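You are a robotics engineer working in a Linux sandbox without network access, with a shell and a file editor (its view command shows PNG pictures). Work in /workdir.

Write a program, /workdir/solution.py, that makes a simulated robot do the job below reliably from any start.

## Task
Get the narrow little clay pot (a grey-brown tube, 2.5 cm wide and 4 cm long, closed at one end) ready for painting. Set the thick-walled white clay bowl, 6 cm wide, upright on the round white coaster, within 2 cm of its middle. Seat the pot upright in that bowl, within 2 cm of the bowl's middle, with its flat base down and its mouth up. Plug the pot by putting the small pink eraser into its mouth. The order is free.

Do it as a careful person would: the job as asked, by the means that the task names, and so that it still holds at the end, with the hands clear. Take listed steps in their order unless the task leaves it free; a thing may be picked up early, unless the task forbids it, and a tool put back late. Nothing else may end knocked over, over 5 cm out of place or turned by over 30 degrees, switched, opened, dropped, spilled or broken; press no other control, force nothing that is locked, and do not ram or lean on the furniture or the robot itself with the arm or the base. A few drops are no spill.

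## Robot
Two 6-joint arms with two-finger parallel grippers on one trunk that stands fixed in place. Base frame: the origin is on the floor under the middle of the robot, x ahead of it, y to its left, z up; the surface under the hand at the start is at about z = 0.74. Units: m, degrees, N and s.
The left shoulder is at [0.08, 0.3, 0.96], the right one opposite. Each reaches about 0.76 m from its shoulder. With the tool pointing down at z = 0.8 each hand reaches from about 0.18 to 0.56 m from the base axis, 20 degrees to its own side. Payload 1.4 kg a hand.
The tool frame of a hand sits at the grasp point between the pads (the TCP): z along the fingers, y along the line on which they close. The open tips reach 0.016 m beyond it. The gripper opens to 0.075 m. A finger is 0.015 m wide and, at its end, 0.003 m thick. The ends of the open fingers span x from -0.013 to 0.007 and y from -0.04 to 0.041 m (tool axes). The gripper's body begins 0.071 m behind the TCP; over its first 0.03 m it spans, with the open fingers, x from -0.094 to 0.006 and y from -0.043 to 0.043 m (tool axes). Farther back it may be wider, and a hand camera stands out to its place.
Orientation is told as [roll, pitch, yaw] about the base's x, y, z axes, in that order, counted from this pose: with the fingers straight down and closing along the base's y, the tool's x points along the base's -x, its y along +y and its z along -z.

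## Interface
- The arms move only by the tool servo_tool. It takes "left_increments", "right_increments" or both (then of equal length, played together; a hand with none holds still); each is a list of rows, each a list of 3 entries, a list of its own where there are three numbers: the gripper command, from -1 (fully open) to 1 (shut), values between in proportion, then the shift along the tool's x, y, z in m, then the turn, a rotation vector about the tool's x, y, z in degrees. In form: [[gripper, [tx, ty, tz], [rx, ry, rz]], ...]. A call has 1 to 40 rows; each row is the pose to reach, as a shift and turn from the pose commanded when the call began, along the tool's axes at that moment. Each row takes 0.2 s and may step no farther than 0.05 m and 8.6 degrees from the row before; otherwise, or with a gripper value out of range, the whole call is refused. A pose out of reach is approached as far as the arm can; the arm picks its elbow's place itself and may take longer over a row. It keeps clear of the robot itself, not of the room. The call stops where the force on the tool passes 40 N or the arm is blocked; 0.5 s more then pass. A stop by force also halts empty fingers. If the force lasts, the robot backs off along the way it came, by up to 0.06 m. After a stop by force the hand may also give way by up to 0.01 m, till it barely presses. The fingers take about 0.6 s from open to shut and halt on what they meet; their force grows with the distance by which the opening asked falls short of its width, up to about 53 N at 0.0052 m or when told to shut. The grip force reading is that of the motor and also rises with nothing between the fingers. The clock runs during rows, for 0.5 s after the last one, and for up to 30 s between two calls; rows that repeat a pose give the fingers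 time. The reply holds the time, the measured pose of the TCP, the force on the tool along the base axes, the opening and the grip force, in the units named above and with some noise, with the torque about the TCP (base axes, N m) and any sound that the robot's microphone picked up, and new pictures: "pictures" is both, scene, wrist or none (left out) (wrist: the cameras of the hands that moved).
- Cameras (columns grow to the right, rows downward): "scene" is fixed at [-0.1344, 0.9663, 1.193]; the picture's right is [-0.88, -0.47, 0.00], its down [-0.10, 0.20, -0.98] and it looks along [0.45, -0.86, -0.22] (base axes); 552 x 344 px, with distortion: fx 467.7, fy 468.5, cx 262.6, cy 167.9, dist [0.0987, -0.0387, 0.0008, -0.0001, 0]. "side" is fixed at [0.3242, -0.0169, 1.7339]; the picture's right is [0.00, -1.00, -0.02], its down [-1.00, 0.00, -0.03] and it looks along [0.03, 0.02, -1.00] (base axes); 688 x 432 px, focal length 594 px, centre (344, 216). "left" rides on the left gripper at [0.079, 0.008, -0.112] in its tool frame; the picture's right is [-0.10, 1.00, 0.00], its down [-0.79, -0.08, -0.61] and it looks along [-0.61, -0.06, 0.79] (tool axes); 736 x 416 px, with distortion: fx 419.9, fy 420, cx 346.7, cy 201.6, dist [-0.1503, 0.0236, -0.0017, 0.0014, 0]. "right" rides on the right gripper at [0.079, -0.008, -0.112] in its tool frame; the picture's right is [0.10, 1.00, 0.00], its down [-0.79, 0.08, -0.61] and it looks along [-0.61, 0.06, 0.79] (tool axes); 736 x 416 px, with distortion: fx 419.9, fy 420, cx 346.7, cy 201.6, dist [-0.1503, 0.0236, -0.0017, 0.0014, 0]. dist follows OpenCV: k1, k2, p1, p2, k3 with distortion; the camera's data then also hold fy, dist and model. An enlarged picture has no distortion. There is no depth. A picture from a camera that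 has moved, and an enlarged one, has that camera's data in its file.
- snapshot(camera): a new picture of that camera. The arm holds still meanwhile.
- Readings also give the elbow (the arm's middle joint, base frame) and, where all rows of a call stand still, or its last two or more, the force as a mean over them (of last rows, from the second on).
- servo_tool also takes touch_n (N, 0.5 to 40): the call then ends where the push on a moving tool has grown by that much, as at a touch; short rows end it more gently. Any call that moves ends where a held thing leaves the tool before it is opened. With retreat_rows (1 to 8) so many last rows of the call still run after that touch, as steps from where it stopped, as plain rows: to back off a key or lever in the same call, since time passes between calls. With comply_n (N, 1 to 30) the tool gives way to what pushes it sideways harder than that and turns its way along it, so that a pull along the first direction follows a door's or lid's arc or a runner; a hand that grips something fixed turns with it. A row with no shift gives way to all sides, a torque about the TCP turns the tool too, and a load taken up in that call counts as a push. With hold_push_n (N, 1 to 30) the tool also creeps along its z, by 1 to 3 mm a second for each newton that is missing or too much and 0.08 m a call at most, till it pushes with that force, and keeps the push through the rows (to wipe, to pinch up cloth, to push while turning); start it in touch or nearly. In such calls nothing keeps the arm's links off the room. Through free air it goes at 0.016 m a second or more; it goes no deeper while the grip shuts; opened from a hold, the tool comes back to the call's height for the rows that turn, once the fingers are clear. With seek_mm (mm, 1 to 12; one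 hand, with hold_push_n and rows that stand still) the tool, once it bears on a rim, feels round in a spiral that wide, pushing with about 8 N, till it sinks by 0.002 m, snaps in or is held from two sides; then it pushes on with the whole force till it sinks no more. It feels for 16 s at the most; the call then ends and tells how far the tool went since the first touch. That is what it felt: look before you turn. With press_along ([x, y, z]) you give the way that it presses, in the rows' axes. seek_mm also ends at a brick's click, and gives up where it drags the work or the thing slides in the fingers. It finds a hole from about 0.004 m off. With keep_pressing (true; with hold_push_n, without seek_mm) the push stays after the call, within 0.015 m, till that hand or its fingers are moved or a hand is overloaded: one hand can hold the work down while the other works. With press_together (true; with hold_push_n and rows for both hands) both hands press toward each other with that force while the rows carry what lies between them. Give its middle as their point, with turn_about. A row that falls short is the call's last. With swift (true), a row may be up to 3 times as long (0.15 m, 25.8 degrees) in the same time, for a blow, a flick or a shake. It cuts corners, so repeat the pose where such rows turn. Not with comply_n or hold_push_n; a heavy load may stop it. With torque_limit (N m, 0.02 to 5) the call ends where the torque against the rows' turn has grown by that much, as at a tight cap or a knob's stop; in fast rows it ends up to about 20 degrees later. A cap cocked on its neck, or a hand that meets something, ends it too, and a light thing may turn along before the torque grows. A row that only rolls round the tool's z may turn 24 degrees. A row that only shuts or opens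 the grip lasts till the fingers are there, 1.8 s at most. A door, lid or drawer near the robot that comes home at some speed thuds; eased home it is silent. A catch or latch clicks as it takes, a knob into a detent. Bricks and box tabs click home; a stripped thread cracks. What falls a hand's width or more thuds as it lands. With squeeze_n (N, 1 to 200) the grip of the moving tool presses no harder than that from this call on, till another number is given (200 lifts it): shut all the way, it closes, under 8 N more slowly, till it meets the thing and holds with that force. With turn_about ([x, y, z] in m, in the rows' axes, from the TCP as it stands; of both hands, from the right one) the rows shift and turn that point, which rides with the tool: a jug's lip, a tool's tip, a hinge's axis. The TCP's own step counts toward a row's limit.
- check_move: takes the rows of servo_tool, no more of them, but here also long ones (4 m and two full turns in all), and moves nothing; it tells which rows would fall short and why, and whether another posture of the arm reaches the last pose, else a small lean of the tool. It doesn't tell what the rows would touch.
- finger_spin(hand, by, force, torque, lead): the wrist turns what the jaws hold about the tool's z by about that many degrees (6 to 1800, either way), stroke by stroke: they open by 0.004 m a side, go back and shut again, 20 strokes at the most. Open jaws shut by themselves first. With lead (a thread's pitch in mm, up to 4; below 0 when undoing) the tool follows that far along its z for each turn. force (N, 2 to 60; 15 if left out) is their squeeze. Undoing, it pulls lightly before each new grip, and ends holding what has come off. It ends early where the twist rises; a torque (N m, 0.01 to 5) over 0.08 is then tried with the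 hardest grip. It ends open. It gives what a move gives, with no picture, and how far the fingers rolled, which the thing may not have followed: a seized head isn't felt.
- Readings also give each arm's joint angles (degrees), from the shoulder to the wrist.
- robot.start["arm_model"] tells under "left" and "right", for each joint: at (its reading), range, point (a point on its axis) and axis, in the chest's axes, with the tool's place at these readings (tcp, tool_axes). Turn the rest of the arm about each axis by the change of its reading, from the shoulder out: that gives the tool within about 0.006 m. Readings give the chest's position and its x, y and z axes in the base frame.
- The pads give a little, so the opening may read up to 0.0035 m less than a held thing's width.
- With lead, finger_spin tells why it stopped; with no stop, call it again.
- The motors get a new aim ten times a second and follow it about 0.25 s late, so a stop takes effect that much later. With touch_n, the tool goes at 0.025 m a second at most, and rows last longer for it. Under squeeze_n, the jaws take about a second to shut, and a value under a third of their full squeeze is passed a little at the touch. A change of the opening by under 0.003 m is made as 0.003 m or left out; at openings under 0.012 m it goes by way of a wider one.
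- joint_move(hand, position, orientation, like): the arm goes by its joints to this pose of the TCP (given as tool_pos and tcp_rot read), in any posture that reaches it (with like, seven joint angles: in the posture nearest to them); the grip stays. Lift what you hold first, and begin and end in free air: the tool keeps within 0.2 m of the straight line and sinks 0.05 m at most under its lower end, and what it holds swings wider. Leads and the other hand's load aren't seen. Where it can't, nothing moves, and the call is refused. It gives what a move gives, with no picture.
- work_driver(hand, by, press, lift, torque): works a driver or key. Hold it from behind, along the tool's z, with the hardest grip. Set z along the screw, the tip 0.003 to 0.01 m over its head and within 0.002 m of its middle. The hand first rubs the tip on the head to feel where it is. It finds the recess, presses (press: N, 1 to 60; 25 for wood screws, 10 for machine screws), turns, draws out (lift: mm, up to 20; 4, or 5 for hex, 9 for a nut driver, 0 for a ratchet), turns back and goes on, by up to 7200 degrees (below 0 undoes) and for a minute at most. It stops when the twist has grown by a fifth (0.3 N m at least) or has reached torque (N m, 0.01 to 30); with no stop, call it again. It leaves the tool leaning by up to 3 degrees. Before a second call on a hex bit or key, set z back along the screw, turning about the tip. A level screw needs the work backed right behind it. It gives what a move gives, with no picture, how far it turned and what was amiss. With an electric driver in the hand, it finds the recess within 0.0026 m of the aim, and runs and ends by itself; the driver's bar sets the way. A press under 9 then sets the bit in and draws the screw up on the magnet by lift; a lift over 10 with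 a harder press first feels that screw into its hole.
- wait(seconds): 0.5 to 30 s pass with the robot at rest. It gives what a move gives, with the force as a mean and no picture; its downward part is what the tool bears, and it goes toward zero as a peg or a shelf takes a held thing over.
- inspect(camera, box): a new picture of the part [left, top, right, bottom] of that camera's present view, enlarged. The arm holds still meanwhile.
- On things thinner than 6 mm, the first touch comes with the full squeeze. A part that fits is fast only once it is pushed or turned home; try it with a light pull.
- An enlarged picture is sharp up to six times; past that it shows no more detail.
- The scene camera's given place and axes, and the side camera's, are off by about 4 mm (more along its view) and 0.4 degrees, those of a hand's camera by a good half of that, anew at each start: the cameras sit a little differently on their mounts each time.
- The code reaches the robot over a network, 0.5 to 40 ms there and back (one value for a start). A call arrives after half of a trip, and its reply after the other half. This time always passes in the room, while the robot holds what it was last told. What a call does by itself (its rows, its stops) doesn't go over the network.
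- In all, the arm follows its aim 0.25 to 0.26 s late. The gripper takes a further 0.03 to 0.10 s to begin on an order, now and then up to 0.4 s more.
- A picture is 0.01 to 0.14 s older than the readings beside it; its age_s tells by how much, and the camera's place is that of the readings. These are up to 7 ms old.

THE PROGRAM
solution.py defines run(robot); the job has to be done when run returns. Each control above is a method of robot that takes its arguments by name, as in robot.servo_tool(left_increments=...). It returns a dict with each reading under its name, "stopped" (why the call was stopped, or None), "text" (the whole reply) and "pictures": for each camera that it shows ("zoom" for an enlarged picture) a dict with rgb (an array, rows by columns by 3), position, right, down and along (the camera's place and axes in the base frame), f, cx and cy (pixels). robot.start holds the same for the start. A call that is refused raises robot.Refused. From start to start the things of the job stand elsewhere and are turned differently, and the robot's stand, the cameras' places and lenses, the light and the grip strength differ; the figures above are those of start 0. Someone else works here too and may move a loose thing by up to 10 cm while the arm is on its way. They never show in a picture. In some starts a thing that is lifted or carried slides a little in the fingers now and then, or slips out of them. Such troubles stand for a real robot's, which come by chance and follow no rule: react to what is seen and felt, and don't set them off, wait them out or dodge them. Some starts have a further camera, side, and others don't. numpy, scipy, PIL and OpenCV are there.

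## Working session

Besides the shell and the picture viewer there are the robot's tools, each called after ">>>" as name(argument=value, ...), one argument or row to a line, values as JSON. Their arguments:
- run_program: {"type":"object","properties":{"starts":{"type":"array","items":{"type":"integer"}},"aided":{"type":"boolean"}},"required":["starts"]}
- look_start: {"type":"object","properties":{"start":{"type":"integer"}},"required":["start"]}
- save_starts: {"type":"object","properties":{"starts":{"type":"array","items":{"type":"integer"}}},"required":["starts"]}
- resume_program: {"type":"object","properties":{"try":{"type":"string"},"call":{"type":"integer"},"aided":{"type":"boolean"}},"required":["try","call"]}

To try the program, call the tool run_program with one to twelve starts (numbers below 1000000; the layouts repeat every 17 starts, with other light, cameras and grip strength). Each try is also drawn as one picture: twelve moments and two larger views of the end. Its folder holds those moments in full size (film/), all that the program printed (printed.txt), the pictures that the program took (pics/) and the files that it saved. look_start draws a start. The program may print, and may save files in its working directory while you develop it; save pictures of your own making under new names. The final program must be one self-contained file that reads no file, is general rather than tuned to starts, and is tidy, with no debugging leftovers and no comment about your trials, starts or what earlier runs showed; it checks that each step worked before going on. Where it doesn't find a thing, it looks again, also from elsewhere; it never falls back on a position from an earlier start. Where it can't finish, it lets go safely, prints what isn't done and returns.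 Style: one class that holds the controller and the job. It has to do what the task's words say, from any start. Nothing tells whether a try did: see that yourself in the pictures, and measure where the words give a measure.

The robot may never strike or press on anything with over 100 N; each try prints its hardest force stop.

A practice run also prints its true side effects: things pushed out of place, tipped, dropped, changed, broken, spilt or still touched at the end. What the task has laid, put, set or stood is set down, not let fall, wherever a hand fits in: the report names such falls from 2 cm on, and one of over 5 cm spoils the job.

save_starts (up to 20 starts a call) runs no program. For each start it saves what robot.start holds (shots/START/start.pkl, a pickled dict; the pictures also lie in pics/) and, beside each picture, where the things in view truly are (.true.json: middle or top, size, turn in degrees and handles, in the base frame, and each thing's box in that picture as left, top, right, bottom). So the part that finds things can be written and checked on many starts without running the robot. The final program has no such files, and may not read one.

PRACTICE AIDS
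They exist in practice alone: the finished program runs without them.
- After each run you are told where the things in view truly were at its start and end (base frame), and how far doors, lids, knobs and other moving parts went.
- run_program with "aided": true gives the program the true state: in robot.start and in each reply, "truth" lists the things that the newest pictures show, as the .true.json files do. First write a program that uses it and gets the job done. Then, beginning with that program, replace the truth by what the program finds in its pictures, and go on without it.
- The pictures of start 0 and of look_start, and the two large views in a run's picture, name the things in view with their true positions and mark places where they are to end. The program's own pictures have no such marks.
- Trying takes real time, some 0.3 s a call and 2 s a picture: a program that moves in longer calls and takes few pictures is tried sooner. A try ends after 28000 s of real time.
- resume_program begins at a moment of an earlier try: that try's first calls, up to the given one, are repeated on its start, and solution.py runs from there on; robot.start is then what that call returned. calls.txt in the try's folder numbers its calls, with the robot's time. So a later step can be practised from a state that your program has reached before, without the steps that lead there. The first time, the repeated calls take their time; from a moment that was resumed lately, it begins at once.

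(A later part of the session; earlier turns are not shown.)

```bash
cd /workdir; cat src/b_relief.py src/c_things.py
```

```text
# ---------------------------------------------------------------- relief of the table

def cell_centres():
    x, y = (np.arange(a + CELL / 2, b, CELL) for a, b in AREA.T)
    return np.stack(np.meshgrid(x, y, indexing="ij"), -1)


def cell_index(points):
    """The cells under points; the border of the map continues outward."""
    return tuple(((np.clip(points[..., k], low, high - CELL / 2) - low) / CELL).astype(int)
                 for k, (low, high) in enumerate(AREA.T))


def look_up(relief, points):
    return relief[cell_index(points)]


def widen(relief, margin):
    """The greatest value within a margin of each cell."""
    cells = int(round(margin / CELL))
    disc = np.hypot(*np.mgrid[-cells:cells + 1, -cells:cells + 1]) < cells + 0.4
    return cv2.dilate(np.float32(relief), np.uint8(disc))


def stereo_depth(a, b):
    """A depth picture, looking about straight down from a, by comparison with b."""
    baseline = np.linalg.norm(b.p - a.p)
    x = unit(b.p - a.p)
    z = unit(x * x[2] - UP)
    height = a.p[2] - TABLE
    eye = Record(p=a.p, R=np.array([x, np.cross(z, x), z]).T, f=height / 0.0011, centre=np.zeros(2))
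    shown = cell_centres()[::4, ::4][table_cover(a, 4 * CELL, 0.0012)]
    if len(shown) < 100:
        return None
    pixels = np.clip(project(eye, np.insert(shown, 2, TABLE, axis=1))[0], -450, 450)
    least = int(eye.f * baseline / a.p[2]) - 2
    count = 16 * int(np.ceil((eye.f * baseline / max(height - 0.2, 0.1) - least) / 16))
    eye.centre = np.array([least + count, 0]) - pixels.min(0)
    size = (pixels.max(0) + eye.centre).astype(int)
    images, masks = [], []
    for view in (a, b):
        grid = plane_to_picture(view, view.p + eye.R @ np.r_[-eye.centre, eye.f], x, eye.R[:, 1])
        ahead = grid[2, 0] * np.arange(size[0]) + grid[2, 1] * np.arange(size[1])[:, None] > -grid[2, 2]
        free = warp(view.free, grid, size, smooth=False) * ahead
        image = warp(cv2.GaussianBlur(log_colours(view.rgb), (0, 0), 0.7), grid, size)
        images.append(np.uint8(np.clip((image - np.log(12)) * 82, 0, 255)) * free[..., None])
        masks.append(cv2.erode(free, np.ones((7, 7))) > 0)
    disparity = cv2.StereoSGBM_create(
        least, count, 5, P1=600, P2=4000, disp12MaxDiff=1, preFilterCap=31, uniquenessRatio=10,
        speckleWindowSize=80, speckleRange=2, mode=cv2.STEREO_SGBM_MODE_SGBM_3WAY
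    ).compute(*images) / 16
    rows, cols = np.indices(disparity.shape)
    good = (disparity >= least) & masks[0] & masks[1][rows, np.maximum(cols - disparity.astype(int), 0)]
    eye.depth = np.float32(eye.f * baseline / np.maximum(disparity, 1) * good)
    rays = np.c_[(np.c_[cols[good], rows[good]] - eye.centre) / eye.f, np.ones(good.sum())]
    eye.points = eye.p + rays * eye.depth[good][:, None] @ eye.R.T
    return eye


def measure_relief(views):
    """Heights above the table (NaN where none is seen): typical ones and the greatest sure ones."""
    eyes = []
    for k, a in enumerate(views):
        for b in views[:k]:
            step = b.p - a.p
            if a.hand == b.hand and 0.04 < np.linalg.norm(step) < 0.115 and abs(unit(step)[2]) < 0.4:
                eyes.append(stereo_depth(a, b))
    eyes = [eye for eye in eyes if eye is not None]
    centres = cell_centres()
    layers = np.full((len(eyes),) + centres.shape[:2], -1.0)
    for layer, eye in zip(layers, eyes):
        cells = np.floor((eye.points[:, :2] - AREA[0]) / CELL).astype(int)
        inside = ((cells >= 0) & (cells < layer.shape)).all(1) & (eye.points[:, 2] < TABLE + 0.175)
        np.maximum.at(layer, tuple(cells[inside].T), eye.points[inside, 2] - TABLE)
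    raised = np.nonzero(layers > 0.012)
    points = np.c_[centres[raised[1:]], layers[raised] + TABLE]
    support, seen_through = np.zeros(len(points)), np.zeros(len(points))
    for eye in eyes:
        pixels, depth = project(eye, points)
        col, row = np.clip(np.round(pixels), 0, np.array(eye.depth.shape[::-1]) - 1).astype(int).T
        beyond = eye.depth[row, col] - depth
        support += np.abs(beyond) < 0.005
        seen_through += beyond > 0.008
    doubtful = (support < 2) | (support < seen_through)
    layers[tuple(index[doubtful] for index in raised)] = -1
    layers = -np.sort(-layers, axis=0)
    count = (layers > -0.015).sum(0)
    typical = np.take_along_axis(layers, count[None] // 2 % len(layers), 0)[0]
    greatest = np.where(layers[0] > 0.05, layers[0], np.take_along_axis(layers, count[None] // 4, 0)[0])
    return np.where(count > 0, typical, np.nan), np.where(count > 0, greatest, np.nan)


def cautious(relief):
    """A relief to steer by. Stereo shows tall things only in part, so they are filled out, and
    wide unseen parts behind the table's front edge count as tall."""
    unseen = np.isnan(relief)
    wide = widen(widen(~unseen, 0.012) == 0, 0.012) > 0
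    behind_edge = np.cumsum(~unseen, axis=0) > 20
    relief = np.nan_to_num(relief)
    tall = relief > 0.075
    labels, count = ndimage.label(widen(tall, 0.008))
    filled = np.where(tall, 0, relief)
    for cluster in (tall & (labels == k + 1) for k in range(count)):
        if cluster.sum() > 20:
            hull = cv2.convexHull(np.int32(np.argwhere(cluster)[:, ::-1]))
            inside = widen(cv2.fillConvexPoly(np.zeros(relief.shape), hull, 1), 0.004) > 0
            filled[inside] = min(1.4 * np.percentile(relief[cluster], 90), TALL)
    return np.where(wide & behind_edge, TALL, np.where(unseen, widen(filled, 0.004), filled))


def plain_spots(views, relief, count):
    """Places apart from each other where the table is bare and free of marks, the best first."""
    grid = np.r_[AREA[0] + CELL / 2, TABLE], [0, CELL, 0], [CELL, 0, 0]
    pictures = [np.where(table_cover(view, CELL, 0.001)[..., None],
                         warp(log_colours(view.rgb), plane_to_picture(view, *grid), relief.shape[::-1]),
                         np.nan) for view in views]
    marks = np.nan_to_num([np.linalg.norm(cv2.Laplacian(cv2.blur(picture, (2, 2)), -1), axis=2)
                           for picture in pictures], nan=-1)
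    marks = marks.clip(0).sum(0) / np.maximum((marks >= 0).sum(0), 1)
    unseen = widen(widen(~np.isnan(relief), 0.006) == 0, 0.056) > 0
    heights = np.nan_to_num(relief)
    cost = 3 * widen(marks, 0.026) + 100 * widen(cv2.blur(heights, (5, 5)), 0.026) + 10 * widen(heights, 0.06)
    cost[unseen | (widen(heights, 0.036) > 0.008) | (widen(cautious(relief), 0.08) > 0.075)] = np.inf
    centres, spots = cell_centres(), []
    cost[(centres[..., 0] > 0.64) | (np.abs(centres[..., 1]) > 0.32)] = np.inf
    while len(spots) < count and np.isfinite(cost.min()):
        spots.append((centres.reshape(-1, 2)[cost.argmin()], cost.min()))
        cost[np.linalg.norm(centres - spots[-1][0], axis=2) < 0.04] = np.inf
    return spots


def clearance(relief):
    """A function that tells, up to 24 mm, how far points keep from the relief."""
    widths = [0.0, 0.002, 0.004, 0.006, 0.008, 0.012, 0.018, 0.024]
    relief = np.where(relief < 0.0045, -0.004, relief)
    layers = [widen(relief, width).ravel() for width in widths]

    def of(points):
        cells = np.ravel_multi_index(cell_index(points), relief.shape)
        height, gap = np.float32(points[..., 2] - TABLE), np.float32(widths[-1])
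        for layer, beside in zip(layers, [-1.0] + widths):
            gap = np.minimum(gap, np.maximum(height - layer[cells], beside))
        return gap
    return of


# ---------------------------------------------------------------- things

def height_of(name):
    return SHAPES[name].parts[-1][-1][1] / 1000


def radius_of(name):
    return max(r for part in SHAPES[name].parts for r, _ in part) / 1000


def floor_of(name):
    return SHAPES[name].hollow[0][1] / 1000


def make_pose(p, axis=UP):
    """A thing's pose: the middle of its base, and the axis from there to its top."""
    return Record(p=np.array(p, float), axis=unit(np.array(axis, float)))


def on_axis(pose, height):
    return pose.p + height * pose.axis


def middle(name, pose):
    return on_axis(pose, height_of(name) / 2)


def resting(name, place, axis=UP):
    """The pose of a thing that rests on the table with its middle over a place."""
    rise = height_of(name) / 2 if abs(axis[2]) > 0.7 else radius_of(name) - 0.0004
    return make_pose(np.r_[place[:2], TABLE + rise] - height_of(name) / 2 * np.array(axis), axis)


def lathe(profile, pose, count=48):
    """Rings of points around a pose's axis, for a profile in mm."""
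    r, h = np.array(profile, float).T[:, :, None] / 1000
    angle = np.linspace(0, 2 * np.pi, count, endpoint=False)
    local = np.stack([r * np.cos(angle), r * np.sin(angle), h + 0 * angle], -1)
    return pose.p + local @ frame(pose.axis).T


def hull_points(name, pose):
    return lathe(np.concatenate(SHAPES[name].parts), pose, 24).reshape(-1, 3)


def resample(line, lengths, spacing):
    """Evenly spaced points along a line whose pieces have the given lengths."""
    along = np.r_[0, np.cumsum(lengths)]
    even = np.arange(spacing / 2, along[-1], spacing)
    return np.stack([np.interp(even, along, column) for column in line.T], -1)


def heights_of(name, pose):
    """A relief that holds only this thing."""
    shape = SHAPES[name]
    profile = np.array([(0, 0)] + sum(shape.parts, []) + shape.hollow[::-1], float)
    profile = np.vstack([profile, (0, profile[-1, 1])])
    profile = resample(profile, np.linalg.norm(np.diff(profile, axis=0), axis=1), 1.0)
    points = lathe(profile, pose, 180).reshape(-1, 3)
    relief = np.zeros(cell_centres().shape[:2])
    np.maximum.at(relief, cell_index(points), points[:, 2] - TABLE)
    return relief


def footprint(name, pose, margin):
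    return widen(heights_of(name, pose), margin) > 0


def outline(name, pose, view):
    """Points on a thing's edges as the view sees them, with their normals there and kinds."""
    shape, pieces, hulls = SHAPES[name], [], []
    spacing = 0.06 * radius_of(name) + 0.0005

    def add(line, kind, shown):
        """A closed line whose outside lies to the right in the picture."""
        pixels, depth = project(view, np.vstack([line, line[:1]]))
        lengths = np.linalg.norm(np.diff(pixels, axis=0), axis=1) * depth.mean() / view.f
        even = resample(np.c_[np.vstack([line, line[:1]]), pixels], lengths, spacing)
        tangents = unit(np.roll(even[:, 3:], -1, 0) - np.roll(even[:, 3:], 1, 0))
        normals = tangents[:, ::-1] * [1, -1]
        normals *= np.sign(((even[:, 3:] - even[:, 3:].mean(0)) * normals).sum())
        keep = shown(even[:, :3], even[:, 3:])
        pieces.append(np.c_[even[:, :3], normals, np.full(len(even), kind)][keep])

    for part in shape.parts:
        points = lathe(part, pose).reshape(-1, 3)
        pixels = np.float32(project(view, points)[0])
        corners = cv2.convexHull(pixels, returnPoints=False)[:, 0]
        hulls.append((points[corners], pixels[corners]))
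    for line, _ in hulls:
        add(line, STEP, lambda points, pixels: np.array([
            all(cv2.pointPolygonTest(other, tuple(pixel), False) < 0
                for other_line, other in hulls if other_line is not line) for pixel in pixels], bool))
    for radius, height, (outward, upward), kind in shape.rings:
        def facing(points, pixels):
            normals = outward * unit(points - on_axis(pose, height / 1000)) + upward * pose.axis
            return (unit(normals) * unit(view.p - points)).sum(1) > 0.3
        add(lathe([(radius, height)], pose)[0], kind, facing)
    pieces = np.vstack(pieces)
    return pieces[:, :3], pieces[:, 3:5], pieces[:, 5]


def over_relief(eyes, points, relief):
    """Which lines from eyes to points pass over the relief."""
    steps = np.arange(0.004, 0.15, 0.003)[:, None]
    rays = points[..., None, :] + unit(eyes - points)[..., None, :] * steps
    ahead = steps[:, 0] < np.linalg.norm(eyes - points, axis=-1)[..., None] - 0.03
    return (look_up(relief, rays) * ahead < np.maximum(rays[..., 2] - TABLE, 0.01)).all(-1)


def in_sight(view, points, relief):
    """Which points the view shows, hidden neither by a hand nor by the relief."""
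    pixels, depth = project(view, points)
    inside = (sample(view.valid, pixels, smooth=False) > 0) & (depth > 0.03)
    return inside & over_relief(view.p, points, relief) & ~blocked(view.parts, view.p, points, 0.0007)


def find_edges(view, points, normals, kinds, reach):
    """The four clearest edges across each point: offsets (m), weights, and change with a shift."""
    pixels, depth = project(view, points)
    scale = view.f / depth.mean()
    step = max(0.7, 0.00015 * scale)
    offsets = step * np.arange(-int(reach * scale / step) - 3, int(reach * scale / step) + 4)
    tangents = normals[:, ::-1] * [1, -1]
    grid = pixels[:, None] + normals[:, None] * offsets[:, None]
    colours = np.mean([log_colours(sample(view.rgb, grid + tangents[:, None] * side * scale))
                       for side in np.linspace(-0.0008, 0.0008, 7)], 0)
    slope = ndimage.gaussian_filter1d(colours, 1.3, 1, order=1)
    tint = slope - slope.mean(2, keepdims=True)
    strength = np.sqrt(slope.mean(2) ** 2 + 3 * (tint ** 2).sum(2))
    strength[kinds == DARK_INSIDE] = slope.mean(2)[kinds == DARK_INSIDE]
    width = max(1.3, 0.0004 * scale / step)
    line = ndimage.gaussian_filter1d(colours.mean(2), width, 1, order=2) * width
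    strength[kinds == DARK_LINE] = line[kinds == DARK_LINE]
    strength = np.maximum(strength, 0)
    sharp = strength - 0.7 * ndimage.uniform_filter1d(strength, 13, 1)
    before, at, after = strength[:, :-2], strength[:, 1:-1], strength[:, 2:]
    peaks = np.maximum(sharp[:, 1:-1], 0) * ((at > before) & (at >= after))
    peaks *= sample(view.valid, grid[:, 1:-1], smooth=False)
    between = 0.5 * (before - after) / np.minimum(before + after - 2 * at, -1e-9)
    best = np.argsort(-peaks, 1)[:, :4]
    weights = np.take_along_axis(peaks, best, 1) ** 2
    places = np.take_along_axis(offsets[1:-1] + step * np.clip(between, -1, 1), best, 1)
    across = np.c_[normals, -(normals * (pixels - view.centre)).sum(1) / view.f] @ view.R.T
    return places * depth[:, None] / view.f, weights / (weights + 0.008 ** 2), across


def match_edges(offsets, weights, change, start, tolerance, search):
    """The parameters (in standard deviations of their prior) that put most points on edges."""
    def nearness(moves, width):
        gaps = offsets - ((moves - start) @ change.T)[..., None]
        return weights * np.exp(-0.5 * (gaps / width) ** 2)

    def value(moves, width):
        return 4 * worth * nearness(moves, width).max(-1).sum(-1) - 0.5 * (moves ** 2).sum(-1)

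    def refine(moves):
        weighted = change.T * worth / tolerance ** 2
        for width in tolerance * np.array([2, 2, 1.5, 1.5, 1, 1, 1, 1]):
            shares = nearness(moves, width)
            shares /= shares.sum(1, keepdims=True) + 0.15
            moves = np.linalg.solve((weighted * shares.sum(1)) @ change + np.eye(len(start)),
                                    weighted @ (shares * (offsets + (change @ start)[:, None])).sum(1))
        return moves

    worth = 0.3 * min(1.0, 60 / len(offsets))
    starts = [start]
    if search:
        trials = np.random.default_rng(0).normal(size=(800, len(start))) * 1.3
        starts += list(trials[np.argsort(-value(trials, 2 * tolerance))[:6]])
    best = max(map(refine, starts), key=lambda moves: value(moves, tolerance))
    return best, nearness(best, tolerance).max(1)


def fit_thing(name, pose, views, spread, relief, slack=0.0003):
    """The pose that fits the views, the share of its edges that are found, and their count.

    The columns of spread are the likely shifts of the thing's middle, and turns about it."""
    moves, fitted = np.zeros(spread.shape[1]), pose
    tolerance = np.hypot(slack, SHAPES[name].roughness / 1000)
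    for search in (True, False, False):
        found = []
        for view in views:
            points, normals, kinds = outline(name, fitted, view)
            seen = in_sight(view, points, relief)
            if seen.sum() > 5:
                reach = 3 * tolerance + (2.5 * np.abs(spread[:3]).max() if search else 0.0005)
                offsets, weights, across = find_edges(view, points[seen], normals[seen], kinds[seen], reach)
                levers = np.cross(points[seen] - middle(name, fitted), across)
                found.append((offsets, weights, np.c_[across, levers] @ spread))
        if not found:
            return Record(pose=pose, share=0.0, count=0)
        moves, hits = match_edges(*map(np.concatenate, zip(*found)), moves, tolerance, search)
        step = spread @ moves
        axis = turn_by(step[3:]) @ pose.axis
        fitted = make_pose(middle(name, pose) + step[:3] - axis * height_of(name) / 2, axis)
    return Record(pose=fitted, share=hits.mean(), count=len(hits))


def loose(shift, rise, tilt, yaw=0.0):
    """A spread for a fit in the base frame; angles in degrees."""
    return np.diag(np.r_[shift, shift, rise, np.radians([tilt, tilt, yaw])])


def likely_poses(name, relief, count):
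    """Resting poses of a thing that the relief looks most like, the likeliest first."""
    axes = [UP] + [turn(UP, a)[:, 0] for a in np.radians(np.arange(0, 180, 15)) if name in LONG]
    centre = cell_centres()[100, 100]
    half = int((max(radius_of(name), height_of(name) / 2) + 0.01) / CELL)
    crop = (slice(100 - half, 101 + half),) * 2
    relief = np.float32(np.pad(np.clip(np.nan_to_num(relief), 0, height_of(name) + 0.012), half))
    costs = []
    for axis in axes:
        pose = resting(name, centre, axis)
        model = cv2.morphologyEx(heights_of(name, pose), cv2.MORPH_CLOSE, np.ones((9, 9)))[crop]
        model = cv2.GaussianBlur(cv2.dilate(model, np.ones((3, 3))) + model, (0, 0), 0.8) / 2
        weight = 0.4 * footprint(name, pose, 0)[crop] + 0.6 * footprint(name, pose, 0.01)[crop]
        costs.append(cv2.matchTemplate(relief, np.float32(model), cv2.TM_SQDIFF, mask=np.float32(weight))
                     / ((model * weight) ** 2).sum())
    cost = np.min(costs, 0)
    dips = np.argwhere(cost == ndimage.minimum_filter(cost, 9))
    dips = dips[np.argsort(cost[tuple(dips.T)])[:count]]
    return [(resting(name, cell_centres()[i, j], axes[np.argmin([c[i, j] for c in costs])]), cost[i, j])
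            for i, j in dips]


def fit_fingers(view, p, R):
    """The shift of the open fingers, in the tool's axes, from where their camera expects them."""
    edges = np.array([np.linspace(*finger_points(edge, side, view.opening), 10)
                      for side in (-1, 1) for edge in FINGER_EDGES])
    moves, spread = np.zeros(3), 0.002
    for search in (True, False, False):
        points = p + (edges + spread * moves) @ R.T
        normals = unit(np.gradient(project(view, points)[0], axis=1))[..., ::-1] * [1, -1]
        offsets, weights, across = find_edges(view, points.reshape(-1, 3), normals.reshape(-1, 2),
                                              np.full(edges[..., 0].size, STEP), 0.008)
        moves, hits = match_edges(offsets, weights, spread * across @ R, moves, 0.0003, search)
    return spread * moves, hits.mean()


def best_views(views, name, pose, relief, count):
    """The views that show a thing most fully and largest."""
    size = np.array([radius_of(name), height_of(name)]) * 1000
    points = lathe([size * (1, 0.4), size * (1, 0.9)], pose, 8).reshape(-1, 3)
    worth = [in_sight(view, points, relief).mean() * view.f / np.linalg.norm(view.p - pose.p)
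             for view in views]
    return [views[i] for i in np.argsort(worth)[::-1][:count] if worth[i] > 0]


def redness(views, point):
    """How much redder than its picture a point looks, in the median of the views."""
    values = []
    for view in views:
        pixel, depth = project(view, point)
        patch = pixel + np.mgrid[-2:3, -2:3].T * 0.0012 * view.f / depth
        here, around = log_colours(sample(view.rgb, patch)), log_colours(view.rgb[::8, ::8].copy())
        values.append(np.median(here @ [1, -1, 0]) - np.median(around @ [1, -1, 0]))
    return np.median(values) if values else 0.0
```

```bash
cd /workdir; cat src/d_head.py src/e_see.py
```

```text
# ---------------------------------------------------------------- grips

def gaping(name):
    """The opening with which the fingers go round a thing."""
    return min(2 * radius_of(name) + 0.015, FULL_OPENING)


def nominal_grips(name):
    """Poses of a thing in the tool's axes, in arrays by grasp and by lean of the fingers."""
    heights, depths = np.array(GRASPS[name]).T[:, :, None, None]
    axis = np.stack([-np.sin(LEANS), 0 * LEANS, -np.cos(LEANS)], -1) + 0 * heights
    return Record(p=[PAD_MIDDLE, 0, 0] + depths * UP - heights * axis, axis=axis)


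def tool_poses(grip, pose):
    """For each spin about the thing's axis, the tool's pose that has the thing at a pose."""
    across = unit([0, 1, 0] - grip.axis * grip.axis[..., 1:2])
    back = np.stack([np.cross(across, grip.axis), across, grip.axis], -2)
    R = frame(pose.axis) @ turn(UP, SPINS) @ back[..., None, :, :]
    return pose.p - apply(R, grip.p[..., None, :]), R


def in_tool(pose, p, R):
    return make_pose((pose.p - p) @ R, pose.axis @ R)


def in_base(grip, p, R):
    return make_pose(p + R @ grip.p, R @ grip.axis)


def is_upright(pose, degrees=25):
    return degrees_between(pose.axis, UP) < degrees


def apart(a, b):
    return np.linalg.norm((a - b)[:2])


class PotJob:
    """The controller of both arms, and the job."""

    def __init__(self, robot):
        self.robot = robot
        self.reading = robot.start
        self.arms = {hand: make_arm(robot.start, hand) for hand in HANDS}
        self.views, self.errors = [], {}
        self.seat_fits = {hand: [] for hand in HANDS}
        self.seats = {hand: np.zeros(3) for hand in HANDS}  # fingers, from where the camera expects them
        self.grips = {hand: -1.0 for hand in HANDS}
        self.clutter = np.full(cell_centres().shape[:2], TALL)  # relief without the job's things
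        self.spots = []
        self.things = {}  # name: pose, for the things that stand or lie somewhere
        self.held = None

    @staticmethod
    def other(hand):
        return HANDS[hand == "left"]

    # ------------------------------------------------------------ where the hands truly are

    def joints(self, hand):
        return inverse(self.arms[hand], *read_tool(self.reading, hand))[0]

    def opening(self, hand):
        return self.reading[hand + "_grip_width"]

    def error_at(self, hand, q):
        """The shift and turn from read to true tool pose that the pictures predict at q."""
        learnt = self.errors.get(hand)
        if learnt is None:
            return np.zeros(q.shape[:-1] + (6,))
        local = (local_error(q, learnt.q) * learnt.weights).sum(-2)
        return error_modes(self.arms[hand], q) @ learnt.modes + local

    def learn_errors(self):
        for hand in HANDS:
            views = [view for view in self.views if view.hand == hand]
            errors = np.concatenate([reading_error(view)[0] for view in views])
            weights = np.linalg.solve(error_covariance(views), errors)
            self.errors[hand] = Record(q=np.array([view.q for view in views]),
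                                       weights=weights.reshape(-1, 6),
                                       modes=np.concatenate([view.modes for view in views]).T @ weights)

    def error_of(self, hand, p, R):
        return self.error_at(hand, inverse(self.arms[hand], p, R)[0])

    def as_true(self, hand, p, R):
        """The true pose of the fingers when the tool is read at this pose."""
        error = self.error_of(hand, p, R)
        R = turn_by(error[..., 3:]) @ R
        return p + error[..., :3] + R @ self.seats[hand], R

    def as_read(self, hand, p, R):
        """What the readings will say when the fingers truly have this pose."""
        read = p, R
        for _ in range(3 if p.ndim == 1 else 1):
            error = self.error_of(hand, *read)
            read = p - error[..., :3] - R @ self.seats[hand], turn_by(-error[..., 3:]) @ R
        return read

    def tool(self, hand):
        return self.as_true(hand, *read_tool(self.reading, hand))

    def held_pose(self):
        return in_base(self.held.grip, *self.tool(self.held.hand))

    def hand_corners(self, hand):
        p, R = self.tool(hand)
        return [p + part @ R.T for part in hand_parts(self.opening(hand))]

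    # ------------------------------------------------------------ pictures

    def mask(self, view):
        """Note what the two hands, and a thing that they hold, hide in a view."""
        own, other = self.hand_corners(view.hand)[:-2], self.hand_corners(self.other(view.hand))
        held = [] if self.held is None else [hull_points(self.held.name, self.held_pose())]
        view.parts = [faces(corners) for corners in own + other]
        view.free = mask_parts(view, own + held, 0.0035) & mask_parts(view, other, 0.012)

    def new_view(self, picture, hand):
        """A hand camera's picture, placed as well as is known before matching it."""
        view = make_view(picture, self.opening(hand))
        view.hand, view.q, view.tool = hand, self.joints(hand), read_tool(self.reading, hand)
        if view.opening > FULL_OPENING - 0.003:
            seat, share = fit_fingers(view, *view.tool)
            if share > 0.65:
                self.seat_fits[hand].append(seat)
                self.seats[hand] = np.median(self.seat_fits[hand], axis=0)
        view.modes = error_modes(self.arms[hand], view.q)
        view.read_p, view.read_R, view.located = view.p, view.R, False
        error = self.error_at(hand, view.q)
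        view.R = turn_by(error[3:]) @ view.R
        view.p = view.tool[0] + error[:3] + turn_by(error[3:]) @ (view.p - view.tool[0])
        self.mask(view)
        return view

    def locate(self, new, passes):
        """Fix the poses of new views by the table, in passes of (pitch, reach), and keep them."""
        views, first, matches = self.views + new, len(self.views), {}
        for pitch, reach in passes:
            covers = np.array([table_cover(view, 0.008, pitch) for view in views])
            for j in range(first, len(views)):
                shared = (covers[:j] & covers[j]).sum((1, 2))
                order = [i for i in np.argsort(-shared) if shared[i] > 40]
                same = [i for i in order if views[i].hand == views[j].hand]
                for i in same[:4] + [i for i in order if i not in same][:2]:
                    cells = np.argwhere(covers[i] & covers[j])
                    low, high = AREA[0] + 0.008 * (cells.min(0) - 1), AREA[0] + 0.008 * (cells.max(0) + 1)
                    match = match_table(*(flatten(views[k], pitch, low, high) for k in (i, j)),
                                        int(reach / pitch))
                    if match is not None:
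                        matches[i, j] = match
            adjust_views(views, first, matches, (27, 9, 3, 1, 1) if reach > 0.01 else (4, 1, 1))
            matches = {(i, j): match for (i, j), match in matches.items()
                       if match_misfit(views[i], views[j], match) < 1.5 * match.pitch}
        for j, view in enumerate(new, first):
            view.located = sum(len(match.rays[0]) for pair, match in matches.items() if j in pair) >= 30
        self.views += [view for view in new if view.located or not first]
        self.learn_errors()

    def enlarge(self, view, picture, target):
        """The part of a camera's view around a place, enlarged; or the view, if it is that close."""
        pixel, depth = project(view, target)
        size = np.array(picture["rgb"].shape[1::-1])
        half = size / 2 * np.clip(0.1 * view.f / depth / size[1], 1 / 6, 1)
        if half[1] > 0.3 * size[1]:
            return view
        centre = np.clip(pixel - view.centre + (picture["cx"], picture["cy"]), half, size - half)
        box = np.r_[centre - half, centre + half].astype(int).tolist()
        return make_view(self.robot.inspect(camera=view.hand, box=box)["pictures"]["zoom"])

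    def look(self, hands, target):
        """Close views of a place by the cameras of these hands, with the cameras' true poses."""
        self.note(self.robot.wait(seconds=0.5))
        pictures = [self.robot.snapshot(camera=hand)["pictures"][hand] for hand in hands]
        views = [self.new_view(picture, hand) for picture, hand in zip(pictures, hands)]
        zooms = [self.enlarge(view, picture, target) for view, picture in zip(views, pictures)]
        for k, (picture, hand, zoom) in enumerate(zip(pictures, hands, zooms)):
            view = views[k]
            self.locate([view], CLOSE_PASSES)
            if not view.located:
                view = self.new_view(picture, hand)
            self.mask(view)
            views[k] = Record(**{**vars(view), "rgb": zoom.rgb, "valid": zoom.valid, "f": zoom.f,
                                 "centre": zoom.centre})
        return views

    # ------------------------------------------------------------ finding the things

    def relief(self, *without):
        """The heights of all that is on the table, but for the things named."""
        return np.max([self.clutter] + [heights_of(name, pose) for name, pose in self.things.items()
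                                        if name not in without], axis=0)

    def survey(self, tour):
        """Look over the table with both hands; measure its relief and find the things."""
        views = []
        for k, (x, y, z, yaw, pitch) in enumerate(tour):
            goals = {hand: (np.array([x, side * y, z]), tool_axes(side * yaw, pitch))
                     for hand, side in zip(HANDS, (1, -1))}
            if k == 0:
                for hand in HANDS:
                    self.travel(hand, *goals[hand])
            self.grips = {hand: 1.0 if 0 < k < len(tour) - 1 or self.held and self.held.hand == hand else -1.0
                          for hand in HANDS}
            self.glide(goals, rests=4)
            for hand in HANDS:
                picture = self.note(self.robot.snapshot(camera=hand))["pictures"][hand]
                views.append(self.new_view(picture, hand))
        self.locate(views, SURVEY_PASSES)
        typical, greatest = measure_relief(views)
        self.clutter, self.spots = cautious(greatest), plain_spots(views, typical, 20)
        known, self.things = self.things, {}
        for name in ("bowl", "coaster", "pot", "eraser"):
            pose = None if self.held and self.held.name == name else self.find(name, known.get(name), views, typical)
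            if pose is not None:
                self.things[name] = pose
                self.erase(name, pose)

    def erase(self, name, pose):
        """Take a thing out of the clutter, with its blurred border but without its neighbours."""
        top = hull_points(name, pose)[:, 2].max() - TABLE
        near = footprint(name, pose, 0.012) & (self.clutter < top + 0.008)
        neighbours = widen(np.where(near, 0, self.clutter), 0.01) * ~footprint(name, pose, 0.002)
        self.clutter = np.where(near, np.minimum(self.clutter, neighbours), self.clutter)

    def find(self, name, last, views, heights):
        """A thing's pose in the views of a survey, or None."""
        guesses = [] if last is None else [(last, 0.1)]
        if name == "coaster" and "bowl" in self.things:
            guesses.append((resting(name, self.things["bowl"].p), 0.2))
        for pose, cost in likely_poses(name, heights, 6):
            guesses.append((pose, cost))
            if name == "pot" or not is_upright(pose):
                guesses.append((resting(name, middle(name, pose), -pose.axis), cost + 0.05 * is_upright(pose)))
        best, best_value = None, -np.inf
        for pose, cost in guesses:
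            relief = np.where(footprint(name, pose, 0.008), 0, np.nan_to_num(heights))
            seeing = best_views(views, name, pose, relief, 6)
            fit = fit_thing(name, pose, seeing, loose(0.003, 0.001, 1.5, 10), relief, 0.0006)
            if name == "eraser" and redness(seeing, middle(name, fit.pose)) < 0.15:
                continue
            if fit.share > FOUND[name] and fit.share - cost > best_value:
                best, best_value = fit.pose, fit.share - cost
        return best

    def levelled(self, name):
        """A thing's pose with the height and the tilt that its footing would give it."""
        pose, support = self.things[name], SUPPORTS.get(name)
        if support in self.things and self.is_seated(name):
            return make_pose(np.r_[pose.p[:2], self.seat(support).p[2]])
        axis = pose.axis * ([0, 0, 1] if abs(pose.axis[2]) > 0.7 else [1, 1, 0])
        return resting(name, middle(name, pose), unit(axis))

    def refit(self, name, views, spread):
        """Measure a thing on the table anew; False if it is not where it was."""
        if self.held is not None:
            held = faces(hull_points(self.held.name, self.held_pose()))
            views = [Record(**{**vars(view), "parts": view.parts + [held]}) for view in views]
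        fit = fit_thing(name, self.levelled(name), views, spread, self.relief(name))
        if fit.share < FOUND[name] or fit.count < 15:
            return False
        self.things[name] = fit.pose
        return True
```

```bash
cd /workdir; cat src/f_move.py
```

```text
    # ------------------------------------------------------------ moving

    def note(self, reply):
        if "left_tool_pos" in reply:
            self.reading = reply
        return reply

    def way(self, hand, start, end):
        """Joint angles along a straight line between poses as read, turning as the joints would."""
        arm, share = self.arms[hand], np.linspace(0, 1, 25)[:, None]
        first, last = inverse(arm, *start)[0], inverse(arm, *end)[0]
        R = forward(arm, first + share * (last - first))[1]
        return np.clip(inverse(arm, start[0] + share * (end[0] - start[0]), R)[0], *arm.limits.T)

    def drive(self, paths, step, rests=1):
        """Take the arms along joint paths, at so many metres a row; False if they are stopped.

        A joint sticks until its aim leads it by its play. The aims lead by that much, and what
        is left over at the end corrects the play and the bias that are assumed next time."""
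        aims, senses, lengths = {}, {}, []
        for hand, q in paths.items():
            arm = self.arms[hand]
            senses[hand] = np.clip(np.gradient(q, axis=0) * len(q) / STILL, -1, 1)
            led = np.clip(q + arm.bias + senses[hand] * arm.play, *arm.limits.T)
            aims[hand] = np.vstack([arm.aim, led])
            p, R = forward(arm, aims[hand])[:2]
            lengths += [np.linalg.norm(np.diff(p, axis=0), axis=1) / step,
                        np.linalg.norm(np.diff(R, axis=0), axis=(1, 2)) / np.radians(8)]
        along = np.r_[0, np.cumsum(np.max(lengths, axis=0) + 1e-6)]
        marks = np.linspace(0, along[-1], int(along[-1]) + 2)[1:]
        for part in np.array_split(marks, len(marks) // 34 + 1):
            rows = {hand + "_increments": self.rows(hand, interp1d(along, aims[hand], axis=0)(
                np.r_[part, [part[-1]] * rests])) for hand in paths}
            if self.note(self.robot.servo_tool(**rows, pictures="none"))["stopped"]:
                for hand in paths:
                    self.arms[hand].aim = self.joints(hand) + self.arms[hand].bias
                return False
        for hand in paths:
            arm, sense = self.arms[hand], np.trunc(senses[hand][-1])
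            surprise = arm.aim - self.joints(hand) - arm.bias - sense * arm.play
            far = np.abs(paths[hand][-1] - paths[hand][0]).max() > np.radians(10)
            arm.bias += (0.6 if far else 0.2) * np.abs(sense) * surprise
            arm.play = np.clip(arm.play + 0.12 * sense * surprise, 0.5 * PLAY, 1.6 * PLAY)
        return self.held is None or self.holding()

    def rows(self, hand, aims):
        """Rows of servo_tool for a series of joint aims, the last of which is kept in mind."""
        arm = self.arms[hand]
        (here, axes), (p, R) = forward(arm, arm.aim)[:2], forward(arm, aims)[:2]
        arm.aim = aims[-1]
        return [[self.grips[hand], shift.tolist(), turning.tolist()] for shift, turning
                in zip((p - here) @ axes, np.degrees(rotation_vector(axes.T @ R)))]

    def glide(self, goals, step=0.03, rests=1):
        """Move the hands straight to true poses."""
        return self.drive({hand: self.way(hand, read_tool(self.reading, hand), self.as_read(hand, *goal))
                           for hand, goal in goals.items()}, step, rests)

    def nudge(self, hand, p, R, step=0.01):
        """A short move to a true pose, by only those joints that help more than they jitter."""
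        q, (here, axes) = self.joints(hand), self.tool(hand)
        wanted = CARE * np.r_[p - here, rotation_vector(R @ axes.T)]
        effects = CARE[:, None] * jacobian(self.arms[hand], q) * JOINT_CHOICES[:, None]
        moves = np.linalg.pinv(effects) @ wanted
        costs = ((apply(effects, moves) - wanted) ** 2).sum(1) + 0.7 * ((effects * JITTER) ** 2).sum((1, 2))
        return self.drive({hand: np.linspace(q, q + moves[costs.argmin()], 2)}, step, rests=0)

    def settle(self, hand, p, R, tolerance=0.001, step=0.01):
        """Move to a true pose nearby, and correct until the readings are within a tolerance of it."""
        if np.linalg.norm(p - self.tool(hand)[0]) > 0.012 and not self.glide({hand: (p, R)}, step, rests=0):
            return False
        for _ in range(8):
            here, axes = self.tool(hand)
            if np.linalg.norm(CARE * np.r_[p - here, rotation_vector(R @ axes.T)]) < tolerance:
                break
            if not self.nudge(hand, p, R, step):
                return False
        return True

    def relax(self, hand):
        """Put the aims in the middle of the joints' play, where the arm holds still."""
        return self.drive({hand: np.array([self.joints(hand)] * 2)}, 0.02, rests=0)

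    def holding(self):
        return abs(self.opening(self.held.hand) - self.held.width) < 0.005

    def set_fingers(self, hand, opening, **options):
        self.relax(hand)
        self.grips[hand] = float(np.clip(1 - 2 * opening / FULL_OPENING, -1, 1))
        rows = [[self.grips[hand], [0, 0, 0], [0, 0, 0]]] * 3
        self.note(self.robot.servo_tool(**{hand + "_increments": rows}, pictures="none", **options))

    def sink(self, hand, p, R, way_up, depth):
        """Go down a line, to at most a depth past a true pose, until something bears the hand.

        Returns how far it stays short of that pose, or None if the move was stopped."""
        arm, heights = self.arms[hand], []
        friction = arm.bias.copy(), arm.play
        for _ in range(25):
            heights.append((self.tool(hand)[0] - p) @ way_up)
            if heights[-1] < 0.0007 - depth or len(heights) > 3 and heights[-4] - heights[-1] < 0.0012:
                break
            if not self.nudge(hand, p + max(heights[-1] - 0.003, -depth - 0.0005) * way_up, R, 0.006):
                return None
            arm.bias, arm.play = friction[0].copy(), friction[1]
        return heights[-1]

    def raise_hand(self, hand, rise, step=0.01):
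        p, R = self.tool(hand)
        return self.glide({hand: (p + rise * UP, R)}, step)

    def obstacles(self, hand, *without):
        """The relief, with the other hand and its forearm as a tall block."""
        other = self.other(hand)
        p, R = self.tool(other)
        joints = forward(self.arms[other], self.joints(other))[2]
        points = np.vstack([p + hand_points(self.opening(other))[0] @ R.T,
                            np.linspace(joints[2], joints[3], 20)])
        block = np.zeros(self.clutter.shape)
        np.maximum.at(block, cell_index(points), points[:, 2] - TABLE + 0.1)
        return np.maximum(self.relief(*without), widen(block, 0.016))

    def travel(self, hand, p, R):
        """Bring a hand to a true pose: up, across and down, as low as clears all on the way."""
        clear = clearance(self.obstacles(hand))
        points, margins = hand_points(self.opening(hand))
        if self.held is not None and self.held.hand == hand:
            load = hull_points(self.held.name, self.held.grip)
            points, margins = np.vstack([points, load]), np.r_[margins, np.zeros(len(load))]
        start, axes = self.tool(hand)
        best = None
        for height in np.arange(min(start[2], p[2]), max(start[2], p[2], 0.99) + 0.01, 0.01):
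            first, last = (np.r_[place[:2], max(place[2], height)] for place in (start, p))
            q = self.way(hand, self.as_read(hand, first, axes), self.as_read(hand, last, R))
            places, turns = self.as_true(hand, *forward(self.arms[hand], q)[:2])
            gap = (clear(places[:, None] + points @ np.swapaxes(turns, 1, 2)) - margins).min()
            if best is None or gap > best[0] + 0.002:
                best = gap, first, last
            if gap > 0.0155:
                break
        _, first, last = best
        step = 0.03 if self.held is None or self.held.hand != hand else 0.02
        legs = [(first, axes)] * int(first[2] > start[2]) + [(last, R)] + [(p, R)] * int(last[2] > p[2])
        return all(self.glide({hand: leg}, step) for leg in legs)

    def park(self, hand):
        goal = np.array([0.33, 0.34 if hand == "left" else -0.34, 0.98])
        if np.linalg.norm(self.tool(hand)[0] - goal) > 0.03:
            self.travel(hand, goal, DOWN)

    # ------------------------------------------------------------ planning

    def room(self, hand, p, R):
        """Degrees to the nearest joint limit at true poses."""
        room = inverse(self.arms[hand], p, R)[1]
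        near = room > -8
        room[near] = inverse(self.arms[hand], *self.as_read(hand, p[near], R[near]))[1]
        return room

    def rate(self, hand, name, p, R, clear):
        """How well the hand can take or leave a thing at these poses: 1 with ease, under 0 not."""
        score = np.full(p.shape[:-1], -1.0)
        good = (R[..., 2, 2] < -0.3) & (np.abs(R[..., 2, 1]) < 0.3)
        score[good] = np.minimum(self.room(hand, p[good], R[good]),
                                 self.room(hand, p[good] + HOVER * UP, R[good]) + 2) / 10
        good = score > 0
        points, margins = hand_points(gaping(name))
        tips = hand_points(2 * radius_of(name) + 0.004)[0]
        tips = tips[tips[:, 2] > 0.005]
        points, margins = np.vstack([points, tips]), np.r_[margins, np.zeros(len(tips))]
        gaps = (clear(p[good][:, None] + points @ np.swapaxes(R[good], 1, 2)) - margins).min(1)
        reach, R = score[good], R[good]
        forward_way = unit((p[good] - self.arms[hand].points[0]) * [1, 1, 0])
        awkward = np.linalg.norm(R[:, :, 1] - np.cross(UP, forward_way), axis=1)
        score[good] = (np.minimum(reach, gaps / 0.008).clip(-1, 1) + 0.04 * reach.clip(0, 2) + 4 * gaps
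                       - 0.05 * awkward - 0.4 * np.abs(R[:, 2, 1]) - 0.3 * (1 + R[:, 2, 2])
                       - 0.3 * R[:, 2, 0].clip(0))
        return score

    def clearance_for(self, name):
        """Clearance from all but a thing. The fingers may come close to the top of its support."""
        support = SUPPORTS[name]
        return clearance(np.maximum(self.relief(name, support),
                                    heights_of(support, self.things[support]) - 0.006 * (name != "pot")))

    def plan(self, name, goal):
        """The first carry of the best way to bring a thing to its goal, by way of the table if need be."""
        grips, start = nominal_grips(name), self.things[name]
        clear = self.clearance_for(name)

        def ratings(pose):
            return np.array([self.rate(hand, name, *tool_poses(grips, pose), clear).max(-1) for hand in HANDS])

        taking, ending = ratings(start), ratings(goal)
        ending[:, 1:] = -1
        value = np.minimum(taking, ending) if is_upright(start, 45) else taking - 9
        options = [(value.max(), value, goal)]
        if value.max() < 0.6:
            axes = [UP] + [turn(UP, a)[:, 0] for a in np.radians(np.arange(0, 360, 30))
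                           if name in LONG and not is_upright(start)]
            others = [pose.p for other, pose in self.things.items() if other != name] + [goal.p]
            spots = [(spot, cost) for spot, cost in self.spots
                     if min(apart(spot, place[:2]) for place in others) > 0.085]
            stops = [resting(name, spot, axis) for spot, _ in spots for axis in axes]
            costs = np.repeat([0.2 + 0.1 * cost for _, cost in spots], len(axes))[:, None, None, None]
            upright = np.array([is_upright(stop) for stop in stops])[:, None, None, None]
            again = np.array([ratings(stop) for stop in stops]).reshape((-1,) + taking.shape)
            tilted = [np.roll(again, steps, -1) - 0.12 * abs(steps) for steps in range(-2, 3)]
            leaving = np.where(upright & (name in LONG), np.max(tilted, axis=0), again)
            onward = np.where(upright, np.minimum(again, ending), -9)
            for carries in range(1, 4):
                arriving = np.minimum(leaving, onward.max((1, 2, 3), keepdims=True)) - costs / 2
                options += [(value.max() - 0.15 * carries, value, stop)
                            for value, stop in zip(np.minimum(taking, arriving), stops)]
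                onward = np.minimum(again, arriving.max(0, initial=-9))
        _, value, place = max(options, key=lambda option: option[0])
        hand, *which = np.unravel_index((value + 0.02 * taking).argmax(), value.shape)
        grip = make_pose(grips.p[tuple(which)], grips.axis[tuple(which)])
        p, R = tool_poses(grip, start)
        score = self.rate(HANDS[hand], name, p, R, clear)
        if value.max() < -0.35:
            return None
        return Record(name=name, hand=HANDS[hand], grip=grip, R=R[score.argmax()], place=place,
                      final=place is goal, value=value.max())

    def outlook(self, hand, target, beside=None):
        """A pose from which a hand's camera sees a place well, and across another line of sight."""
        shoulder = self.arms[hand].points[0]
        bearing = np.degrees(np.arctan2(*(target - shoulder)[1::-1]))
        yaw, pitch, distance = (a.ravel() for a in np.meshgrid(
            np.arange(-70, 71, 10), np.arange(-10, 46, 5), np.arange(0.19, 0.45, 0.025)))
        R = tool_axes(bearing + yaw, pitch)
        eyes = target - distance[:, None] * (R @ SIGHT)
        p = eyes - R @ CAMERA
        good = self.room(hand, p, R) > 4
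        p, R, eyes, distance = p[good], R[good], eyes[good], distance[good]
        points, margins = hand_points(self.opening(hand))
        gaps = (clearance(self.obstacles(hand))(p[:, None] + points @ np.swapaxes(R, 1, 2)) - margins).min(1)
        marks = target + box_corners((-0.008, -0.008, -0.004), (0.008, 0.008, 0.004))
        parts = [faces(corners) for corners in self.hand_corners(self.other(hand))]
        seen = (over_relief(eyes[:, None], marks, self.clutter)
                & ~blocked(parts, eyes[:, None], marks, 0.0)).mean(1)
        sight = unit(target - eyes)
        score = 2 * seen - 1.5 * distance - 9 * (gaps < 0.017)
        if beside is None:
            score -= sight[:, 2]
        else:
            across = np.abs(np.cross(unit(sight * [1, 1, 0]), unit(beside * [1, 1, 0]))[:, 2])
            score += np.minimum(across, 0.85) - 2 * np.abs(sight[:, 2] + 0.5)
        if not len(score) or score.max() < -4:
            return None
        return p[score.argmax()], R[score.argmax()]
```

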